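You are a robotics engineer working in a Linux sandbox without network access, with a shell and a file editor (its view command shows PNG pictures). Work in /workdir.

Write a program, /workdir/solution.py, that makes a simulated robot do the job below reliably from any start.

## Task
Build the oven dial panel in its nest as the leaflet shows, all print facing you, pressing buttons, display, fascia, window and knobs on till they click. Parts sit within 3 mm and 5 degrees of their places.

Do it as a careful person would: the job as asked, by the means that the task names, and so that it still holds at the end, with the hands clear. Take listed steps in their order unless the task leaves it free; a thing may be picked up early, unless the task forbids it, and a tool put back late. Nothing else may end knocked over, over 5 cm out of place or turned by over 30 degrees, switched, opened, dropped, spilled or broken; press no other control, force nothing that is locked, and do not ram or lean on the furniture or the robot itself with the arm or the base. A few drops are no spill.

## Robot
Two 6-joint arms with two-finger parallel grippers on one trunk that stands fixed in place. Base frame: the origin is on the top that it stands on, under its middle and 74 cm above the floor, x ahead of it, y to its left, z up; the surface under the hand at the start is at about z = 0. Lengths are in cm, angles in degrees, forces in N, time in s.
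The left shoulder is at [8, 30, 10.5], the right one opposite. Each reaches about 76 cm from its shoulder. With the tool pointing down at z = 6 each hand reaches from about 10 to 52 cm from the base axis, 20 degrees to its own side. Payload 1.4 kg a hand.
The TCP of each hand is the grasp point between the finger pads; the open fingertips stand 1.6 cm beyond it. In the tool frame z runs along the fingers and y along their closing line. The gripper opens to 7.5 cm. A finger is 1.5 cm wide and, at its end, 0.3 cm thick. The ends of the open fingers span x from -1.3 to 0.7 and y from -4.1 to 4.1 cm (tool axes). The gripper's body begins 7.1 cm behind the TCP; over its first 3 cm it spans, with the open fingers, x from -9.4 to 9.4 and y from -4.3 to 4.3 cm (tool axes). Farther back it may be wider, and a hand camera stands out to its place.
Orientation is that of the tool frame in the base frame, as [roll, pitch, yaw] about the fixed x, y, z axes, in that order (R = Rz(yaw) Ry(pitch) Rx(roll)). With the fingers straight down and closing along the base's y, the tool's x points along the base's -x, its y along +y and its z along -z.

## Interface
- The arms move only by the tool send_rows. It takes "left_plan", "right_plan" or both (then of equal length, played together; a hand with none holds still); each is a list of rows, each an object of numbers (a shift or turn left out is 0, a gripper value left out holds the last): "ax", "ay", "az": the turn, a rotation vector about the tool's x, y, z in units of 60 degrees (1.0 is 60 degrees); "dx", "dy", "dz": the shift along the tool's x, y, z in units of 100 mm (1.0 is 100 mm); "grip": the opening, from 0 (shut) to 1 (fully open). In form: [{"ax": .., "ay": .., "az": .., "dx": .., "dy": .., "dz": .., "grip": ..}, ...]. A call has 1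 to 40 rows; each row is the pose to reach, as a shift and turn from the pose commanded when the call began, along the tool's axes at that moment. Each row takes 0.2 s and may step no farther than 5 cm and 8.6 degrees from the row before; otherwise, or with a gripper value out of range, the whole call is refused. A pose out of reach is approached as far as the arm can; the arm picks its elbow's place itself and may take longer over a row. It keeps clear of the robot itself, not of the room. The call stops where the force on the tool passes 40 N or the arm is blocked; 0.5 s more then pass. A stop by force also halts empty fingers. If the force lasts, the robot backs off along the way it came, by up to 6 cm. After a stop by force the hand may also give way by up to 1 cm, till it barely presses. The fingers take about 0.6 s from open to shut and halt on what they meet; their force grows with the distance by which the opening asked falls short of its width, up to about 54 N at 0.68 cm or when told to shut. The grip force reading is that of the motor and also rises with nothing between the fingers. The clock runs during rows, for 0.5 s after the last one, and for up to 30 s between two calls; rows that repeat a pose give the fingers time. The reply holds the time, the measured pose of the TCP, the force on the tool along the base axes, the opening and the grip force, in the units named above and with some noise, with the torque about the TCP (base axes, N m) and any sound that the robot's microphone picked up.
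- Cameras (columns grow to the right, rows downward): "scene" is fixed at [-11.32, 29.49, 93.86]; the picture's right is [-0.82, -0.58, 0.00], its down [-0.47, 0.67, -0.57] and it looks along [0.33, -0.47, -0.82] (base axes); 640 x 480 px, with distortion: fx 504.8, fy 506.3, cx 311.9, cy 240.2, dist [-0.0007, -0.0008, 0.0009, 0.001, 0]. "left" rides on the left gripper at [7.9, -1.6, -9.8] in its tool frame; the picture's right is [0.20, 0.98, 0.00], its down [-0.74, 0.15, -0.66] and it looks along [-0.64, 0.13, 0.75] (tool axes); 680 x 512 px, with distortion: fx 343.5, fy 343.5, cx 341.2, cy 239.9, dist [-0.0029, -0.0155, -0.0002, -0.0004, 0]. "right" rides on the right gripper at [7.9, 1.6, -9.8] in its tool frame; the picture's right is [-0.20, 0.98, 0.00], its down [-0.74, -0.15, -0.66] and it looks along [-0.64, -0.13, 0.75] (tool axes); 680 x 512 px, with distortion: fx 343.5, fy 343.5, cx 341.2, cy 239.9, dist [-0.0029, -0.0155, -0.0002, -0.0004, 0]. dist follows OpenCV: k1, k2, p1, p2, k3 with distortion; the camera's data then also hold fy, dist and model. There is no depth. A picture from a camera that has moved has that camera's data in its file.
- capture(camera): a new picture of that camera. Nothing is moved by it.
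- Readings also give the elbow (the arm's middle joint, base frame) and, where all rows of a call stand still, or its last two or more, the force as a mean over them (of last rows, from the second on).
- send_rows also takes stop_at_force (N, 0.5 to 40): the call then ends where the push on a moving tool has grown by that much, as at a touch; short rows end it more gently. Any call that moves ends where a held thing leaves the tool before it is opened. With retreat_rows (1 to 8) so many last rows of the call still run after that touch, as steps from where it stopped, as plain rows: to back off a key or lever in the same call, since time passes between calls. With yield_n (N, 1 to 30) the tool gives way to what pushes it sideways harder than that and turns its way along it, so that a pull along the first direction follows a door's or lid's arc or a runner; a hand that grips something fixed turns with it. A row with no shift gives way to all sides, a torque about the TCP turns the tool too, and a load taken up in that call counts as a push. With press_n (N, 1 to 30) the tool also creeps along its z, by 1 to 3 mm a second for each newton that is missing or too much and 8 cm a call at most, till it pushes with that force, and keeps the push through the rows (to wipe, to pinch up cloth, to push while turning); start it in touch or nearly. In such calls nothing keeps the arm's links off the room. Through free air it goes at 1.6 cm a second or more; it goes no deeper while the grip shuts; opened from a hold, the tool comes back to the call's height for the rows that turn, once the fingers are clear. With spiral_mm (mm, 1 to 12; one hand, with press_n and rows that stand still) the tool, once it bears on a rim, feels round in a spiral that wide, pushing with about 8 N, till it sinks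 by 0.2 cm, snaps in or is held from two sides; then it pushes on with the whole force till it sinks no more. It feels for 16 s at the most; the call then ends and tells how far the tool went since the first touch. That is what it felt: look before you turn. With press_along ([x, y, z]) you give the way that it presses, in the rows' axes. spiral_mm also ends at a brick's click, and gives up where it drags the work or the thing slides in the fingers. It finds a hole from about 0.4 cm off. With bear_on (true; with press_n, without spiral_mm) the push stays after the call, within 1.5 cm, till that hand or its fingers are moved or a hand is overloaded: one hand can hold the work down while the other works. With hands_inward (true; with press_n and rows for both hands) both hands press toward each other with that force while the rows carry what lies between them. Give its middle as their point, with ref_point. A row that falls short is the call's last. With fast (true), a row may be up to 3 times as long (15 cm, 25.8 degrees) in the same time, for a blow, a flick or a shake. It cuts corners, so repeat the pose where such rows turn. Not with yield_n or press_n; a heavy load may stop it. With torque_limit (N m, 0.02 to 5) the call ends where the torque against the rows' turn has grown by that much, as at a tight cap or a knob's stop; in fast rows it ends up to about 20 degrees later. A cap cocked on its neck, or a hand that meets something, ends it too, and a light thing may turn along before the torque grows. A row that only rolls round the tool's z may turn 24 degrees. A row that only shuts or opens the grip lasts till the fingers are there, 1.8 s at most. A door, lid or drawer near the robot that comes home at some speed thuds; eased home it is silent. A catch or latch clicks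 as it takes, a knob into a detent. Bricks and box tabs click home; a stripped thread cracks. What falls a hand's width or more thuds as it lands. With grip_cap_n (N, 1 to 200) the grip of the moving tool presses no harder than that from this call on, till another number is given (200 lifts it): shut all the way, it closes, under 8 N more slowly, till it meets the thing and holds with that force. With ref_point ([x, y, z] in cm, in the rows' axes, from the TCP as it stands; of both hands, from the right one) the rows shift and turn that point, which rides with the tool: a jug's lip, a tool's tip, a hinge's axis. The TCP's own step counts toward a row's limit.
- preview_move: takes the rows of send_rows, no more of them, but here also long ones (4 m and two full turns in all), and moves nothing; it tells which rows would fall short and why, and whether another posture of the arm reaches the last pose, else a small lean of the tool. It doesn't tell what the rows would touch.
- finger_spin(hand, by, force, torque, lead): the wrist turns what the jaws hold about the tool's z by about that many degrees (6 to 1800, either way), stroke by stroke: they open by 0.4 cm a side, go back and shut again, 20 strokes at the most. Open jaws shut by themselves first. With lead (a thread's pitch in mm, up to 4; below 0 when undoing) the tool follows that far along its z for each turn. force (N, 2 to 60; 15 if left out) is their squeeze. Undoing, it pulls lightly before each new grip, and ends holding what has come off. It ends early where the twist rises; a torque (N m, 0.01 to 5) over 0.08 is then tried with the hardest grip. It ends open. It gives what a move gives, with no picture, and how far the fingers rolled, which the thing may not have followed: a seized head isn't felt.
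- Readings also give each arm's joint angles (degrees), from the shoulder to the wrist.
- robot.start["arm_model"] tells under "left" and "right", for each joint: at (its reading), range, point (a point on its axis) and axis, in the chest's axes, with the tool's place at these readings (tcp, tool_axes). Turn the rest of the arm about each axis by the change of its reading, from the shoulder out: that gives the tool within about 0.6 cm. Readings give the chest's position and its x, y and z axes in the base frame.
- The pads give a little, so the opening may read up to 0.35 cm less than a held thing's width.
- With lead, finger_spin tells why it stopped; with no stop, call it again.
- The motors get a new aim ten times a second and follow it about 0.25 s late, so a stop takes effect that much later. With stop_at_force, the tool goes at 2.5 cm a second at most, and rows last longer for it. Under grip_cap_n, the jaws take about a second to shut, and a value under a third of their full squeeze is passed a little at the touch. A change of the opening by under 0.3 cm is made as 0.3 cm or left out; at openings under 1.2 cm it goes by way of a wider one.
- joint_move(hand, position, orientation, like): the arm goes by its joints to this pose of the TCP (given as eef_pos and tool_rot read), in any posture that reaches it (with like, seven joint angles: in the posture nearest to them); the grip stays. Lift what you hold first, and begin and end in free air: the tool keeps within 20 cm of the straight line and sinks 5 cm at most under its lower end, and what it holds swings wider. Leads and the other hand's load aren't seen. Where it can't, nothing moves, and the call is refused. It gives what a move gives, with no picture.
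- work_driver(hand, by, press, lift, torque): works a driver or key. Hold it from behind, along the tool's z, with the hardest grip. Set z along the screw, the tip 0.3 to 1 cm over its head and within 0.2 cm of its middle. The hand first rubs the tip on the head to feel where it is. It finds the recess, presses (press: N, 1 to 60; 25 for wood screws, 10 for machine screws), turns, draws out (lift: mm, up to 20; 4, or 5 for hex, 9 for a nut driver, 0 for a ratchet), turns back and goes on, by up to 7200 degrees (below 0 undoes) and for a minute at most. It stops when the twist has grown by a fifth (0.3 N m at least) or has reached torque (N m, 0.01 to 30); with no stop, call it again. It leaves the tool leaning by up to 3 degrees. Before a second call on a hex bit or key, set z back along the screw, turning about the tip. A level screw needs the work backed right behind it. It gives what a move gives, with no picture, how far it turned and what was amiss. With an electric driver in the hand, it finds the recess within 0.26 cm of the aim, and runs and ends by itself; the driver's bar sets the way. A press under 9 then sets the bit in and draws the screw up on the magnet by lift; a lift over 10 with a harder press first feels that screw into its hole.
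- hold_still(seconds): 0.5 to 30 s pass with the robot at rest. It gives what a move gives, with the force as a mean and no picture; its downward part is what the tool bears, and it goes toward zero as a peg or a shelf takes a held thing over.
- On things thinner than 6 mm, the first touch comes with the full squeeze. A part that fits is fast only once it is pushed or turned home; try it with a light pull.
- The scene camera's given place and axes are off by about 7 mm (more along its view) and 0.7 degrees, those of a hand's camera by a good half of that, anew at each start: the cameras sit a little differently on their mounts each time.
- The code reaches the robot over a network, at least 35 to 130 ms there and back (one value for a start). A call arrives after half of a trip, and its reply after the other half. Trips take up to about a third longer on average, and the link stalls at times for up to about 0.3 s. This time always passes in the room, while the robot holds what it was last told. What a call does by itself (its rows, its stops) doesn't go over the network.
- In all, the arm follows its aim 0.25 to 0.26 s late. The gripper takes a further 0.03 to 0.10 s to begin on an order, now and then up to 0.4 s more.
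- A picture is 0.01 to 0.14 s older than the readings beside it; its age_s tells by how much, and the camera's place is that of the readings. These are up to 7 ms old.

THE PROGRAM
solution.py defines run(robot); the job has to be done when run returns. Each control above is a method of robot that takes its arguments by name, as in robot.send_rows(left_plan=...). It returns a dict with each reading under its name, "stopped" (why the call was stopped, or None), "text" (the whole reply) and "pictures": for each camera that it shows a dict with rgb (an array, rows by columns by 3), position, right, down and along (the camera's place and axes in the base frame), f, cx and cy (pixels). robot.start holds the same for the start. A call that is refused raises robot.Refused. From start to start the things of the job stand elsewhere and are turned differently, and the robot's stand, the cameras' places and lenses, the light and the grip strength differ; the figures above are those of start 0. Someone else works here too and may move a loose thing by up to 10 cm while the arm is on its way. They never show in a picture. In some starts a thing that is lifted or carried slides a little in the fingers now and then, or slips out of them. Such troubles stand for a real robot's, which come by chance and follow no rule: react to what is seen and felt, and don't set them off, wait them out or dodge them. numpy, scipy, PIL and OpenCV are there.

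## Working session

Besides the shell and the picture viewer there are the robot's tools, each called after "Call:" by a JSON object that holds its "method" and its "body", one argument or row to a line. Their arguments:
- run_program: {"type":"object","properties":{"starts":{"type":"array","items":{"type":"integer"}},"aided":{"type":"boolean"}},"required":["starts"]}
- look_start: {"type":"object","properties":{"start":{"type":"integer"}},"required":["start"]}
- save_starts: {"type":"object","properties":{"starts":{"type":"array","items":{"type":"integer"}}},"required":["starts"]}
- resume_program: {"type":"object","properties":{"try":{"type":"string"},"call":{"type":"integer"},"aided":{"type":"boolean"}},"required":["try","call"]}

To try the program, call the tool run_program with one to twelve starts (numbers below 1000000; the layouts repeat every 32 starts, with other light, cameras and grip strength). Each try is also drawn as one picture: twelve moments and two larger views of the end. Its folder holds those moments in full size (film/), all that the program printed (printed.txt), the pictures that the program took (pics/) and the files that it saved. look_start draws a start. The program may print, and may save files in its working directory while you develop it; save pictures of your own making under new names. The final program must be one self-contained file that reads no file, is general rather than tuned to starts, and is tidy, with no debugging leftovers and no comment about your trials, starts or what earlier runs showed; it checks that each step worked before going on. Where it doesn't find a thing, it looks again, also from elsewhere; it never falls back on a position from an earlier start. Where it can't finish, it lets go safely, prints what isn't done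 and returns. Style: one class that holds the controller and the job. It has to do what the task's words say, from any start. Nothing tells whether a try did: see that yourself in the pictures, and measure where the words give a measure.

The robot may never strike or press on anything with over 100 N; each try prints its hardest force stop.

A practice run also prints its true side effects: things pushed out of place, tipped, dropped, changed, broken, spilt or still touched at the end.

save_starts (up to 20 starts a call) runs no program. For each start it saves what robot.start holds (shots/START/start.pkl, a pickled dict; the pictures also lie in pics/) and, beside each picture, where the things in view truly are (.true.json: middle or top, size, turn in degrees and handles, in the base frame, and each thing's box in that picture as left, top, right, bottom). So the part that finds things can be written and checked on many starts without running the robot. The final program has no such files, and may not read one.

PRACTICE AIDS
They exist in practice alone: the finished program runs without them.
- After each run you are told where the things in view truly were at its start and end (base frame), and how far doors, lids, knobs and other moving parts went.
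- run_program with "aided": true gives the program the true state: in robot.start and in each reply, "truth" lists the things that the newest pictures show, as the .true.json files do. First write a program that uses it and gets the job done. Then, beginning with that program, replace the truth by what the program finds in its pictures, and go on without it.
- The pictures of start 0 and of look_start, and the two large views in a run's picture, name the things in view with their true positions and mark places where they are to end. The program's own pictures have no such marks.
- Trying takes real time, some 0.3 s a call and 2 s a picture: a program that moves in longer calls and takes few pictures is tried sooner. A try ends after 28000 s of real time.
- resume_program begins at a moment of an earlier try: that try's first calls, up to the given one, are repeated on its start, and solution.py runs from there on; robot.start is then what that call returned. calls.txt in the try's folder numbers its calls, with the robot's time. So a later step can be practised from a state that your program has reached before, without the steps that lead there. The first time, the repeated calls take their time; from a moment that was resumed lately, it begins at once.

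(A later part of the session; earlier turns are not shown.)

```bash
cd /workdir && ls && wc -l src/*
```

```text
build.sh
dev
pics
runs
shots
solution.py
src
src_old
src_v1
src_v2a
start0
view
  129 src/a_geo.py
  133 src/b_shapes.py
  231 src/c_parts.py
  247 src/d_vision.py
  304 src/e_map.py
  229 src/f_move.py
  213 src/g_plan.py
  244 src/h_job.py
 1730 total
```

```bash
cd /workdir && cat src/a_geo.py src/b_shapes.py src/c_parts.py
```

```text
"""Builds the oven dial panel in its nest.

Lengths are in cm and angles in degrees. Poses are 4 x 4 matrices.
"""
from itertools import cycle, islice, product, takewhile
from types import SimpleNamespace as Record

import cv2
import numpy as np
from scipy.linalg import block_diag
from scipy.spatial.transform import Rotation

# ---------------------------------------------------------------- geometry

X, Y, Z = np.eye(3)


def shift(x=0.0, y=0.0, z=0.0):
    pose = np.eye(4)
    pose[:3, 3] = x, y, z
    return pose


def turn(axis, degrees):
    pose = np.eye(4)
    pose[:3, :3] = cv2.Rodrigues(np.radians(degrees) * np.asarray(axis, float))[0]
    return pose


def inverse(pose):
    result = np.eye(4)
    result[:3, :3] = pose[:3, :3].T
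    result[:3, 3] = -pose[:3, :3].T @ pose[:3, 3]
    return result


def apply(pose, points):
    return np.asarray(points, float) @ pose[:3, :3].T + pose[:3, 3]


def to_pose(twist):
    """Pose from a shift (cm) and a rotation vector (degrees)."""
    return shift(*twist[:3]) @ turn(twist[3:], 1.0)


def to_twist(pose):
    return np.append(pose[:3, 3], Rotation.from_matrix(pose[:3, :3]).as_rotvec(degrees=True))


def adjoint(pose):
    """Maps a small twist in the pose's own frame to the outer frame."""
    rot, (x, y, z) = pose[:3, :3], np.radians(pose[:3, 3])
    result = np.zeros((6, 6))
    result[:3, :3] = result[3:, 3:] = rot
    result[:3, 3:] = np.array([[0, -z, y], [z, 0, -x], [-y, x, 0]]) @ rot
    return result


def spread(*sigmas):
    return np.diag(np.square(sigmas))


def yaw_of(pose):
    return np.degrees(np.arctan2(pose[1, 0], pose[0, 0]))


def lean_of(pose):
    return np.degrees(np.arccos(np.clip(pose[2, 2], -1, 1)))


def unit(vectors):
    return vectors / (np.linalg.norm(vectors, axis=-1, keepdims=True) + 1e-9)


# ---------------------------------------------------------------- the arms

SHOULDER = {"left": np.array([6.0, 30.0, 10.5]), "right": np.array([6.0, -30.0, 10.5])}
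JOINT_LOW = np.array([-140.0, -88.0, 20.0, -88.0, -88.0, -118.0])
JOINT_HIGH = np.array([140.0, 118.0, 175.0, 88.0, 88.0, 118.0])
UPPER_ARM, FOREARM, WRIST = 26.4, (24.5, 0.0, 6.0), 7.4
TOOL = (4.4, 0.0, 16.63)
DOWN = turn(Y, 180)


def joint_frames(hand, q):
    """The frames of the six joints and, last, of the tool."""
    links = (turn(Z, q[0]), shift(x=2) @ turn(Y, q[1]), shift(z=UPPER_ARM) @ turn(Y, q[2] - 90),
             shift(*FOREARM) @ turn(Y, q[3] - 90), shift(z=-WRIST) @ turn(X, q[4]), turn(Z, q[5]),
             DOWN @ shift(*TOOL))
    frames = [shift(*SHOULDER[hand])]
    for link in links:
        frames.append(frames[-1] @ link)
    return frames[1:]


def tool_pose(hand, q):
    return joint_frames(hand, q)[-1]


def joint_twists(frames):
    """How a degree of each joint moves the tool, as twists in the base frame."""
    return np.column_stack([adjoint(frame)[:, axis] for frame, axis in zip(frames, (5, 4, 4, 4, 3, 5))])


def joints_for(hand, pose):
    """Joint angles that give the tool this pose; beyond the arm's length they leave the joints' range."""
    wrist = apply(pose, np.negative(TOOL)) - SHOULDER[hand]
    azimuth = np.degrees(np.arctan2(wrist[1], wrist[0]))
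    pitch, side, roll = Rotation.from_matrix((turn(Z, -azimuth) @ pose @ DOWN)[:3, :3]).as_euler("YXZ")
    out, up = np.hypot(*wrist[:2]) - 2 + WRIST * np.sin(pitch), wrist[2] + WRIST * np.cos(pitch)
    forearm = np.linalg.norm(FOREARM)
    cosine = np.clip((out ** 2 + up ** 2 - UPPER_ARM ** 2 - forearm ** 2) / (2 * UPPER_ARM * forearm), -1, 1)
    bend = np.arccos(cosine)
    shoulder = np.arctan2(out, up) - np.arctan2(forearm * np.sin(bend), UPPER_ARM + forearm * cosine)
    elbow = bend + np.arctan2(FOREARM[2], FOREARM[0])
    return np.append(azimuth, np.degrees([shoulder, elbow, pitch + np.pi - shoulder - elbow, side, roll]))


def read_tool(reply, hand):
    pose = shift(*reply[hand + "_eef_pos"])
    pose[:3, :3] = Rotation.from_euler("xyz", reply[hand + "_tool_rot"], degrees=True).as_matrix()
    return pose


def read_camera(picture):
    pose = shift(*picture["position"])
    pose[:3, :3] = Rotation.from_matrix(np.transpose([picture[k] for k in ("right", "down", "along")])).as_matrix()
    return pose


# ---------------------------------------------------------------- shapes
# A shape is a set of sample points on the edges of convex solids and printed marks. Each sample
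# knows the two faces that meet there: their normals, their colours and the way out of each.

ANY = (np.nan,) * 3
TABLE, BLUE, GREEN, GRIPPER = (112, 158, 192), (48, 78, 140), (36, 92, 70), (42, 45, 47)
BLACK, DARK, GREY, LIGHT = (32, 34, 37), (68, 70, 73), (132, 137, 140), (175, 180, 180)
WHITE, GOLD, BRASS, RED = (205, 212, 208), (165, 145, 70), (90, 65, 15), (165, 48, 44)


def rectangle(x, y, length, width):
    return np.array([x, y]) + np.array([[-1, -1], [1, -1], [1, 1], [-1, 1]]) * [length / 2, width / 2]


def circle(x, y, diameter, corners=24):
    angle = np.arange(corners) * 2 * np.pi / corners
    return np.array([x, y]) + np.column_stack([np.cos(angle), np.sin(angle)]) * diameter / 2


def rounded(length, width, radius):
    return np.vstack([circle(x, y, 2 * radius, 12)[np.arange(3 * k + 6, 3 * k + 10) % 12]
                      for k, (x, y) in enumerate(rectangle(0, 0, length - 2 * radius, width - 2 * radius))])


def edge(start, end, normals, insides, colours, behind, crease=True, spacing=0.25):
    """Samples of the edge between two faces; `insides` holds a point of each face."""
    start, end = np.asarray(start, float), np.asarray(end, float)
    length, along = np.linalg.norm(end - start), unit(end - start)
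    count = max(1, int(length / spacing + 0.1337))
    outs = unit(np.cross(along, normals))
    outs *= np.sign(np.sum(outs * (start - np.asarray(insides)), axis=1, keepdims=True))
    rest = np.concatenate([along, *normals, *outs, *colours, behind, [crease]])
    points = start + np.outer((np.arange(count) + 0.5) / count, end - start)
    return np.hstack([points, np.tile(rest, (count, 1))])


def mark(outline, z, colour, behind):
    """A flat, convex patch that faces up."""
    ring = np.column_stack([outline, np.full(len(outline), z)])
    edges = [edge(a, b, [Z, -Z], [ring.mean(0)] * 2, [colour, colour], behind)
             for a, b in zip(ring, np.roll(ring, -1, 0))]
    return Record(edges=np.vstack(edges), solids=[])


def solid(tiers, colour, side=None, behind=ANY, show="top sides foot"):
    """A convex solid through (outline, height) tiers, from the foot up; `show` names its usable edges."""
    rings = np.array([np.column_stack([outline, np.full(len(outline), z)]) for outline, z in tiers])
    onward, count = np.roll(rings, -1, 1), rings.shape[1]
    walls = unit(np.cross(onward[:-1] - rings[:-1], rings[1:] - rings[:-1]))
    normals = np.concatenate([np.tile(-Z, (1, count, 1)), walls, np.tile(Z, (1, count, 1))])
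    middles = np.concatenate([np.tile(rings[0].mean(0), (1, count, 1)),
                              (rings[:-1] + onward[:-1] + rings[1:] + onward[1:]) / 4,
                              np.tile(rings[-1].mean(0), (1, count, 1))])
    crease, side = side is not None, colour if side is None else side
    edges = [np.zeros((0, 28))]
    for k, i in product(range(len(rings)), range(count)):
        top = k == len(rings) - 1
        if ("top" if k else "foot") in show:
            edges.append(edge(rings[k, i], onward[k, i], normals[[k + 1, k], i], middles[[k + 1, k], i],
                              [colour if top else side, side], behind, crease and top))
        if k and "sides" in show:
            edges.append(edge(rings[k - 1, i], rings[k, i], normals[k, [i - 1, i]], middles[k, [i - 1, i]],
                              [side, side], behind, False, 0.2))
    planes = np.dstack([normals, np.sum(normals * middles, axis=2)]).reshape(-1, 4)
    return Record(edges=np.vstack(edges), solids=[planes[count - 1:1 - count]])


def block(outline, foot, top, *looks, **more):
    return solid([(outline, foot), (outline, top)], *looks, **more)


def bulk(x, y, length, width, foot, top):
    """A box that is in the way but shows no edges."""
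    return block(rectangle(x, y, length, width), foot, top, ANY, show="")


def hollow(shape):
    """The same edges, hiding nothing."""
    return Record(edges=shape.edges, solids=[])


def plain(shape):
    """The same solids, showing no edges."""
    return Record(edges=shape.edges[:0], solids=shape.solids)


def joined(shapes):
    return Record(edges=np.vstack([s.edges for s in shapes]), solids=[p for s in shapes for p in s.solids])


def moved(shape, pose):
    edges, rot = shape.edges.copy(), pose[:3, :3]
    edges[:, :18] = (edges[:, :18].reshape(-1, 3) @ rot.T).reshape(-1, 18)
    edges[:, :3] += pose[:3, 3]
    solids = [np.column_stack([p[:, :3] @ rot.T, p[:, 3] + p[:, :3] @ rot.T @ pose[:3, 3]])
              for p in shape.solids]
    return Record(edges=edges, solids=solids)


def hidden(points, eye, solids):
    """Which points some solid hides from the eye."""
    rays = eye - points
    points = points + 0.04 * unit(rays)
    result = np.zeros(len(points), bool)
    for planes in solids:
        speed, room = rays @ planes[:, :3].T, planes[:, 3] - 0.02 - points @ planes[:, :3].T
        when = room / np.where(speed == 0, 1e-9, speed)
        enter, leave = np.where(speed < 0, when, 0).max(1), np.where(speed >= 0, when, 1).min(1)
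        result |= np.maximum(enter, 0) < leave
    return result


def visible_edges(shape, eye):
    """The samples that the eye sees, with the way across each and the colours on its two sides."""
    edges = shape.edges
    rays = unit(eye - edges[:, :3])
    first, second = np.sum(rays * edges[:, 6:9], 1), np.sum(rays * edges[:, 9:12], 1)
    grazed = (abs(first) < 0.25) & (abs(first + second) < 1e-6)  # marks that are seen from the side
    first, second = first > 0, second > 0
    index = np.flatnonzero(((first != second) | (first & (edges[:, 27] > 0))) & ~grazed)
    index = index[~hidden(edges[index, :3], eye, shape.solids)]
    edges, first, both = edges[index], first[index, None], (first & second)[index, None]
    return Record(index=index, points=edges[:, :3], along=edges[:, 3:6],
                  across=np.where(first, edges[:, 12:15], edges[:, 15:18]),
                  inner=np.where(first, edges[:, 18:21], edges[:, 21:24]),
                  outer=np.where(both, edges[:, 21:24], edges[:, 24:27]))


def distances(points, solids):
    """How far each point lies outside the nearest solid, at least."""
    planes, starts = np.vstack(solids), np.cumsum([0] + [len(planes) for planes in solids[:-1]])
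    return np.maximum.reduceat(points @ planes[:, :3].T - planes[:, 3], starts, axis=-1).min(-1)


# ---------------------------------------------------------------- the things of the job
# In its own frame a thing's x runs along its length and its print reads from -y.

BUTTON_COLOURS = {"red": RED, "orange": (190, 110, 40), "yellow": (200, 184, 52), "white": WHITE,
                  "blue": (52, 92, 172), "green": (45, 135, 70)}
SWITCHES = (-7.7, -5.9, -4.1, 4.1, 5.9, 7.7)
POSTS = tuple(product((-10.0, 10.0), (1.4, -1.4)))
SHAFTS = (-10.6, 10.6)
KEY = (-6.0, 0.8)


def nest_shape():
    guides = [(x, 0, 1.2, 3.6) for x in (-13.6, 13.6)]
    guides += [(x, y, 2.4, 1.2) for x, y in product((-10.75, 10.75), (-3.53, 3.53))]
    bevel = [(rectangle(0, 0, 29.72, 9.43), -0.13), (rectangle(0, 0, 29.6, 9.3), 0)]
    return joined([solid(bevel, LIGHT, None, TABLE, "top foot"), bulk(0, 0, 29.6, 9.3, -0.8, -0.2),
                   mark(rectangle(0, -4.06, 9, 1.26), 0, ANY, ANY),
                   block(circle(*KEY, 0.78, 12), 0, 0.5, RED, None, LIGHT, "sides foot"),
                   *(mark(circle(x, y, 0.82, 12), 0.11, ANY, ANY) for x, y in rectangle(0, 0, 27.88, 7.56)),
                   *(solid([(rectangle(x, y, a, b), 0), (rectangle(x, y, a, b), 0.35),
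                            (rectangle(x, y, a - 0.5, b - 0.5), 0.6)], ANY) for x, y, a, b in guides)])


def plate_shape(ground=None):
    """The plate's rim shows only against a known ground."""
    rims = [hollow(block(rectangle(0, 0, 26, 5.8), 0, 0.8, GREY, None, ground))] if ground else []
    return joined([*rims, bulk(0, 0, 25.9, 5.7, 0, 0.25),
                   *(bulk(0, y, 24, 0.12, 0, 1.15) for y in (-2.55, 2.55)),
                   *(bulk(x, 0, 0.12, 3.9, 0, 1.15) for x in (-12.64, 12.64)),
                   mark(circle(*KEY, 1.81), 0.3, RED, GREY), mark(circle(*KEY, 0.96, 12), 0.3, GREY, RED),
                   *(block(circle(x, y, 0.4, 8), 0.3, 1.2, DARK, None, GREY, "sides foot") for x, y in POSTS),
                   *(bulk(x, y, 0.25, 0.25, 0.3, 2.8) for x, y in POSTS)])


def board_shape():
    pieces = [block(rectangle(0, 0, 24.8, 4.62), -0.17, 0, GREEN, (110, 130, 110)),
              block(rectangle(0, 0.4, 3.8, 0.9), 0, 0.58, BLACK, None, GREEN)]
    for x, y in POSTS:
        pieces += [mark(circle(x, y, 0.85, 12), 0, GOLD, GREEN), mark(circle(x, y, 0.5, 8), 0, BLACK, GOLD)]
    for x in SHAFTS:
        pieces += [block(rectangle(x, 0, 1.4, 1.4), 0, 0.8, LIGHT, None, GREEN, "top"),
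                   block(circle(x, 0, 0.88, 12), 0.8, 1.8, ANY, show="sides"),
                   block(circle(x, 0, 0.6, 12), 1.8, 2.6, ANY, show="sides"), bulk(x, 0, 0.3, 0.3, 2.6, 3.1)]
    for x, colour in zip(SWITCHES, BUTTON_COLOURS.values()):
        pieces += [mark(rectangle(x, -1.15, 1.22, 0.47), 0, colour, GREEN),
                   block(rectangle(x, 0, 1.2, 1.2), 0, 0.4, BLACK, None, GREEN), bulk(x, 0, 0.3, 0.3, 0.4, 1.1)]
    return joined(pieces)


def fascia_shape(holes=()):
    shell = [bulk(0, 0, 26, 5.8, -0.2, 0), *(bulk(0, y, 26, 0.2, -3.3, 0) for y in (-2.8, 2.8)),
             *(bulk(x, 0, 0.2, 5.8, -3.3, 0) for x in (-12.9, 12.9))]
    openings = [rectangle(0, 0, 5.2, 2.4), *(circle(x, 0, 1.09 if x in SHAFTS else 1.55, 16) for x in holes)]
    return joined([hollow(block(rectangle(0, 0, 26, 5.8), -3.3, 0, BLACK)), *shell,
                   mark(rectangle(0, 2.09, 16.9, 0.12), 0, WHITE, BLACK),
                   *(mark(outline, z, ANY, ANY) for outline in openings for z in (0, -0.2))])


def display_shape():
    body, face = rectangle(0, 0, 5.0, 2.2), rectangle(0, 0, 4.84, 2.05)
    return joined([block(body, -0.89, 0, WHITE, show="sides foot"),
                   hollow(solid([(body, -0.89), (face, 0)], BLACK, WHITE, show="top")),
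                   block(rectangle(0, 0.4, 3.0, 0.25), -1.4, -0.89, GOLD, show="sides foot"),
                   mark(rectangle(0, 0.2, 3.85, 1.25), 0, WHITE, BLACK),
                   *(mark(circle(x, y, 0.33, 6), 0, BLACK, WHITE)
                     for x, y in product((-1.56, -0.695, 0.695, 1.56), (0.44, -0.03)))])


def window_shape():
    return joined([block(rectangle(0, 0, 5.8, 3.0), -0.55, 0, LIGHT, DARK, show="top"),
                   mark(rectangle(0, 0, 4.67, 1.87), 0, BLACK, LIGHT)])


def button_shape(colour):
    return joined([block(circle(0, 0, 1.4, 28), -1.8, -0.05, colour), mark(circle(0, 0, 0.5, 12), -1.8, BLACK, colour)])


def spacer_shape():
    return joined([block(circle(0, 0, 1.2, 24), -1.8, 0, GOLD, BRASS),
                   *(mark(circle(0, 0, 0.5, 12), z, BLACK, GOLD) for z in (-0.05, -1.8))])


def knob_shape():
    return joined([block(circle(0, 0, 2.8), -1.8, -0.05, BLACK), mark(circle(0, 0, 2.42), 0, LIGHT, BLACK),
                   mark(circle(0, 0, 0.6, 12), -1.8, BLACK, DARK)])


def tray_shape():
    tiers = [(rounded(26.8, 12.27, 0.77), -0.4), (rounded(27, 12.5, 0.77), 0.7)]
    return joined([hollow(solid(tiers, DARK, None, TABLE, "top foot")), bulk(0, 0, 26, 11.5, -0.4, 0),
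                   *(bulk(0, y, 26, 0.3, 0, 0.65) for y in (-5.95, 5.95)),
                   *(bulk(x, 0, 0.3, 11.5, 0, 0.65) for x in (-13.2, 13.2))])


def rest_shape():
    return joined([block(rectangle(0, 0, 22, 12.4), -0.3, 0, BLUE, None, TABLE),
                   *(bulk(x, -3, 0.8, 5.6, 0, 1.1) for x in (-6, 6)),
                   *(bulk(x, 3.8, 5.8, 3.2, 0, 0.6) for x in (-4.5, 4.5))])


def finger_shape(opening):
    """The outline that the open fingers show to the hand's camera, in the tool's frame."""
    corners = np.array([[0.666, 2.387, -5.158], [0.667, 0.756, -1.253], [0.651, 0.379, 0.939], [0.333, 0.031, 1.606],
                        [-0.737, -0.038, 1.182], [-5.124, 0.239, -3.679], [0.696, 0.01, 1.366], [0.696, 0.13, 1.366]])
    edges = []
    for side, (i, count) in product((1, -1), ((0, 30), (1, 16), (3, 6), (4, 40), (6, 4))):
        start, end, inside = (np.array([*corners[i:i + 2], (-0.5, 0.6, -4)]) + [0, opening / 2, 0]) * [1, side, 1]
        start, end = start + (end - start) * 0.08, end + (start - end) * 0.08
        normal = unit(np.cross(end - start, inside - start))
        edges.append(edge(start, end, [normal, -normal], [inside] * 2, [BLACK] * 2, GREY,
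                          spacing=np.linalg.norm(end - start) / count))
    return Record(edges=np.vstack(edges), solids=[])


def tipped(angle, width, height):
    """The stance of a box that is turned about its length; its frame is at its top."""
    across, up = abs(turn(X, angle)[2, 1:3])
    return shift(z=(width * across + height * up) / 2) @ turn(X, angle) @ shift(z=height / 2)


def grips(width, depth, yaws=(0, 180), at=(0.0, 0.0, 0.0), cost=0.0, tilts=(0, 15, 30, 42), rolls=(0,), swings=(0,),
          lying=np.eye(4), onto=()):
    """Ways to hold a thing with the fingertips `depth` below the point `at`, tilted about their closing line.

    A grip whose closing line is skew, by a roll or a swing, reaches farther but only serves to move the thing.
    One for a thing that has turned over is given for it `lying` so, and serves to tip it `onto` a better stance.
    """
    def pose(yaw, roll, tilt):
        turned = turn(Z, yaw) @ turn(X, roll) @ turn(Y, -tilt) @ DOWN
        return inverse(lying) @ shift(*at) @ shift(z=0.45 - depth) @ turned @ shift(z=-1.15)

    angles = (sorted({*some, *np.negative(some)}) for some in (tilts, rolls, swings))
    return [Record(pose=pose(yaw + swing, roll, tilt), shut=pose(yaw + swing / 2, roll / 2, tilt), width=width,
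                   skew=np.hypot(roll, swing), onto=onto, seats=abs(tilt) <= 15 and not (roll or swing or onto),
                   tilt=abs(tilt),  # DEV
                   cost=cost + (min(abs(tilt), 45) / 20) ** 2 + np.hypot(roll, swing) / 3)
            for yaw, tilt, roll, swing in product(yaws, *angles)]


def kind(shape, length, width, low, high, colours, **more):
    """What is known of a kind of thing.

    `low` and `high` bound it along its z. `colours` fill its outline at the z of `face`, but for a `core`;
    `askew` tells how it looks from the side. A `keyed` thing has a right way round. It lies `raised` above the
    table (mean and deviation), perhaps on the things in `lies_on`, and `leans` by about that much round its x and
    y; most often it lies `flat`, in the first of its `stances`, in any of which it may be let go. After a fall it
    may also lie in one of its `upsets`, from which the `rescues` take it. A part meets the panel `entry` above
    its seat, is `rubbed` about if it sticks there, needs force from the height `tight` on, and perhaps `clicks`.
    """
    facts = dict(shape=shape, carried=shape, fitted=shape, length=length, width=width, low=low, high=high,
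                 round=length == width, count=1, colours=colours, face=0.0, core=None, askew=None, opening=None,
                 keyed=False, raised=(0.0, 0.02), lies_on=(), leans=(0.1, 0.05), flat=True, stances=[shift(z=-low)],
                 fallen=False, upsets=[], grips=[], rescues=[], entry=0.0, rubbed=False, tight=0.0, clicks=False)
    return Record(**{**facts, **more})


def small(shape, width, colours, **more):
    left, over, right = (tipped(angle, width, 1.8) for angle in (90, 180, 270))
    rescues = grips(width, 1.1, (0,), (0, 0, 1.8), 5.0, (45,), lying=over,
                    onto=[turn(Z, yaw) @ left for yaw in range(0, 360, 30)])
    return kind(shape, width, width, -1.8, 0.0, colours, raised=(0.3, 0.25), leans=(3.0, 3.0), lies_on=("tray", "rest"),
                grips=grips(width, 1.1, (0,)), upsets=[left, over, right], rescues=rescues, **more)


def fascia_rescues():
    """From its face it is tipped onto its side by a wall, and from its side so far that it drops onto its rim."""
    def stances(*angles):
        return [tipped(angle, 5.8, 3.3) for angle in angles]

    by_wall = [grips(0.2, 1.6, at=(x, y, 3.3), cost=5.0, tilts=(0, 20), lying=stances(180)[0], onto=stances(97, -97))
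               for x in (0, -5, 5) for y in (-2.8, 2.8)]
    by_side = [grips(3.3, 1.4, at=(x, 0, 5.8), tilts=(0, 20), lying=side, onto=stances(25, -25))
               for x in (0, -5, 5) for side in stances(90, 270)]
    return sum(by_wall + by_side, [])


GROUND = ("nest", "tray", "rest")
SOCKET = (0.0, 0.4, 0.58)
KINDS = {
    "nest": kind(nest_shape(), 29.6, 9.4, -0.8, 0.6, [LIGHT, WHITE], keyed=True),
    "leaflet": kind(bulk(0, 0, 42, 29.7, -14, 0), 42.0, 29.7, -14.0, 0.0, [LIGHT, (215, 215, 205), (150, 152, 145)]),
    "tray": kind(tray_shape(), 27.0, 12.5, -0.4, 0.7, [DARK], face=0.3),
    "rest": kind(rest_shape(), 22.0, 12.4, -0.3, 1.1, [BLUE, GREEN], keyed=True),
    "plate": kind(plate_shape((150, 175, 192)), 26.0, 5.8, 0.0, 2.8, [GREY], keyed=True, face=0.5, raised=(0.0, 0.3),
                  leans=(2.0, 1.0), entry=1.0, carried=plate_shape((175, 185, 192)), fitted=plate_shape(),
                  grips=[g for x in (0, -4, 4) for g in grips(5.8, 0.0, at=(x, 0, 0.2), cost=abs(x) / 3)]),
    "fascia": kind(fascia_shape(SHAFTS + SWITCHES), 26.0, 5.8, -3.3, 0.0, [BLACK, (45, 50, 55)], keyed=True, face=-1.5,
                   raised=(0.0, 0.3), leans=(2.0, 1.0), entry=0.65, clicks=True, opening=(5.0, 2.2),
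                   rubbed=True, fitted=fascia_shape(), upsets=[tipped(angle, 5.8, 3.3) for angle in (90, 180, 270)],
                   rescues=fascia_rescues(),
                   grips=[g for x in (0, -4, 4) for g in grips(5.8, 1.9, at=(x, 0, 0), cost=abs(x) / 2)]
                   + grips(5.8, 1.8, rolls=(9, 16))),
    "board": kind(board_shape(), 24.8, 4.6, -0.16, 3.2, [GREEN, (70, 112, 95)], keyed=True, raised=(0.9, 0.8),
                  leans=(7.0, 3.0), flat=False, lies_on=GROUND + ("plate", "fascia"), entry=0.7,
                  grips=grips(3.8, 0.5, (90, 270), SOCKET) + grips(0.9, 0.5, (0, 180), SOCKET, 1.0)),
    "window": kind(window_shape(), 5.8, 3.0, -0.9, 0.0, [GREY, LIGHT], core=(4.67, 1.87, [BLACK, (35, 42, 60)]),
                   raised=(0.8, 0.5), leans=(3.0, 2.0), lies_on=GROUND, entry=0.4, tight=0.15, clicks=True,
                   grips=grips(3.0, 0.45, yaws=(0,)) + grips(5.8, 0.45, yaws=(90,), cost=1.0)),
    "display": kind(display_shape(), 5.0, 2.2, -1.4, 0.0, [BLACK, DARK], core=(3.85, 1.25, [DARK, GREY, LIGHT]),
                    askew=dict(colours=[BLACK, DARK, GREY, LIGHT, WHITE], core=None, face=-0.5), keyed=True,
                    raised=(0.1, 0.5), leans=(20.0, 6.0), lies_on=GROUND, entry=0.6, tight=0.6, clicks=True,
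                    stances=[shift(z=z) @ turn(X, lean) for z, lean in ((1.26, 20), (1.4, 0), (1.4, 35), (1.6, -20))],
                    upsets=[tipped(angle, 2.2, 0.89) for angle in (90, 180, 270)],
                    rescues=grips(5.0, 0.7, (90, 270), (0, 0, 0.89), 5.0, (45,), lying=tipped(180, 2.2, 0.89),
                                  onto=[tipped(angle, 2.2, 0.89) for angle in (90, 270)]),
                    grips=grips(2.2, 0.65) + grips(2.2, 0.8, rolls=(10, 20))
                    + grips(5.0, 0.7, (90, 270), cost=0.5, tilts=(0, 15, 30, 42, 52, 62, 72), swings=(0, 8, 15))),
    "knob": small(knob_shape(), 2.8, [LIGHT, WHITE], count=2, entry=1.2, clicks=True),
    **{name: small(button_shape(colour), 1.4, [colour, np.multiply(colour, 0.8 if colour is WHITE else 0.55)],
                   face=-0.7, entry=0.7, clicks=True) for name, colour in BUTTON_COLOURS.items()},
    "spacer": small(spacer_shape(), 1.2, [GOLD, BRASS], count=4, face=-0.6, entry=2.5),
}


def fallen(name):
    """A kind of part after a fall: it may lie anywhere, askew, and turned over."""
    usual = KINDS[name]
    lies_on = tuple(other for other in KINDS if other not in (name, "leaflet") and max(KINDS[other].length, usual.length) > 10)
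    askew = dict(colours=[BLACK, DARK], face=-0.6) if name == "knob" else usual.askew
    return Record(**{**vars(usual), **dict(fallen=True, raised=(1.0, 2.0), leans=(18.0, 12.0), lies_on=lies_on, askew=askew,
                                           grips=usual.grips + usual.rescues)})


# The leaflet's steps: each part, what it sits on, and its seat in the nest's frame.
STEPS = [Record(name=name, base=base, seat=shift(*at)) for name, base, at in (
    ("plate", "nest", (0, 0, 0)), *(("spacer", "nest", (x, y, 2.1)) for x, y in POSTS), ("board", "nest", (0, 0, 2.26)),
    *((name, "board", (x, 0, 4.48)) for name, x in zip(BUTTON_COLOURS, SWITCHES)), ("display", "board", (0, 0, 3.71)),
    ("fascia", "nest", (0, 0, 4.1)), ("window", "nest", (0, 0, 4.8)),
    *(("knob", "board", (x, 0, 6.0)) for x in SHAFTS))]
```

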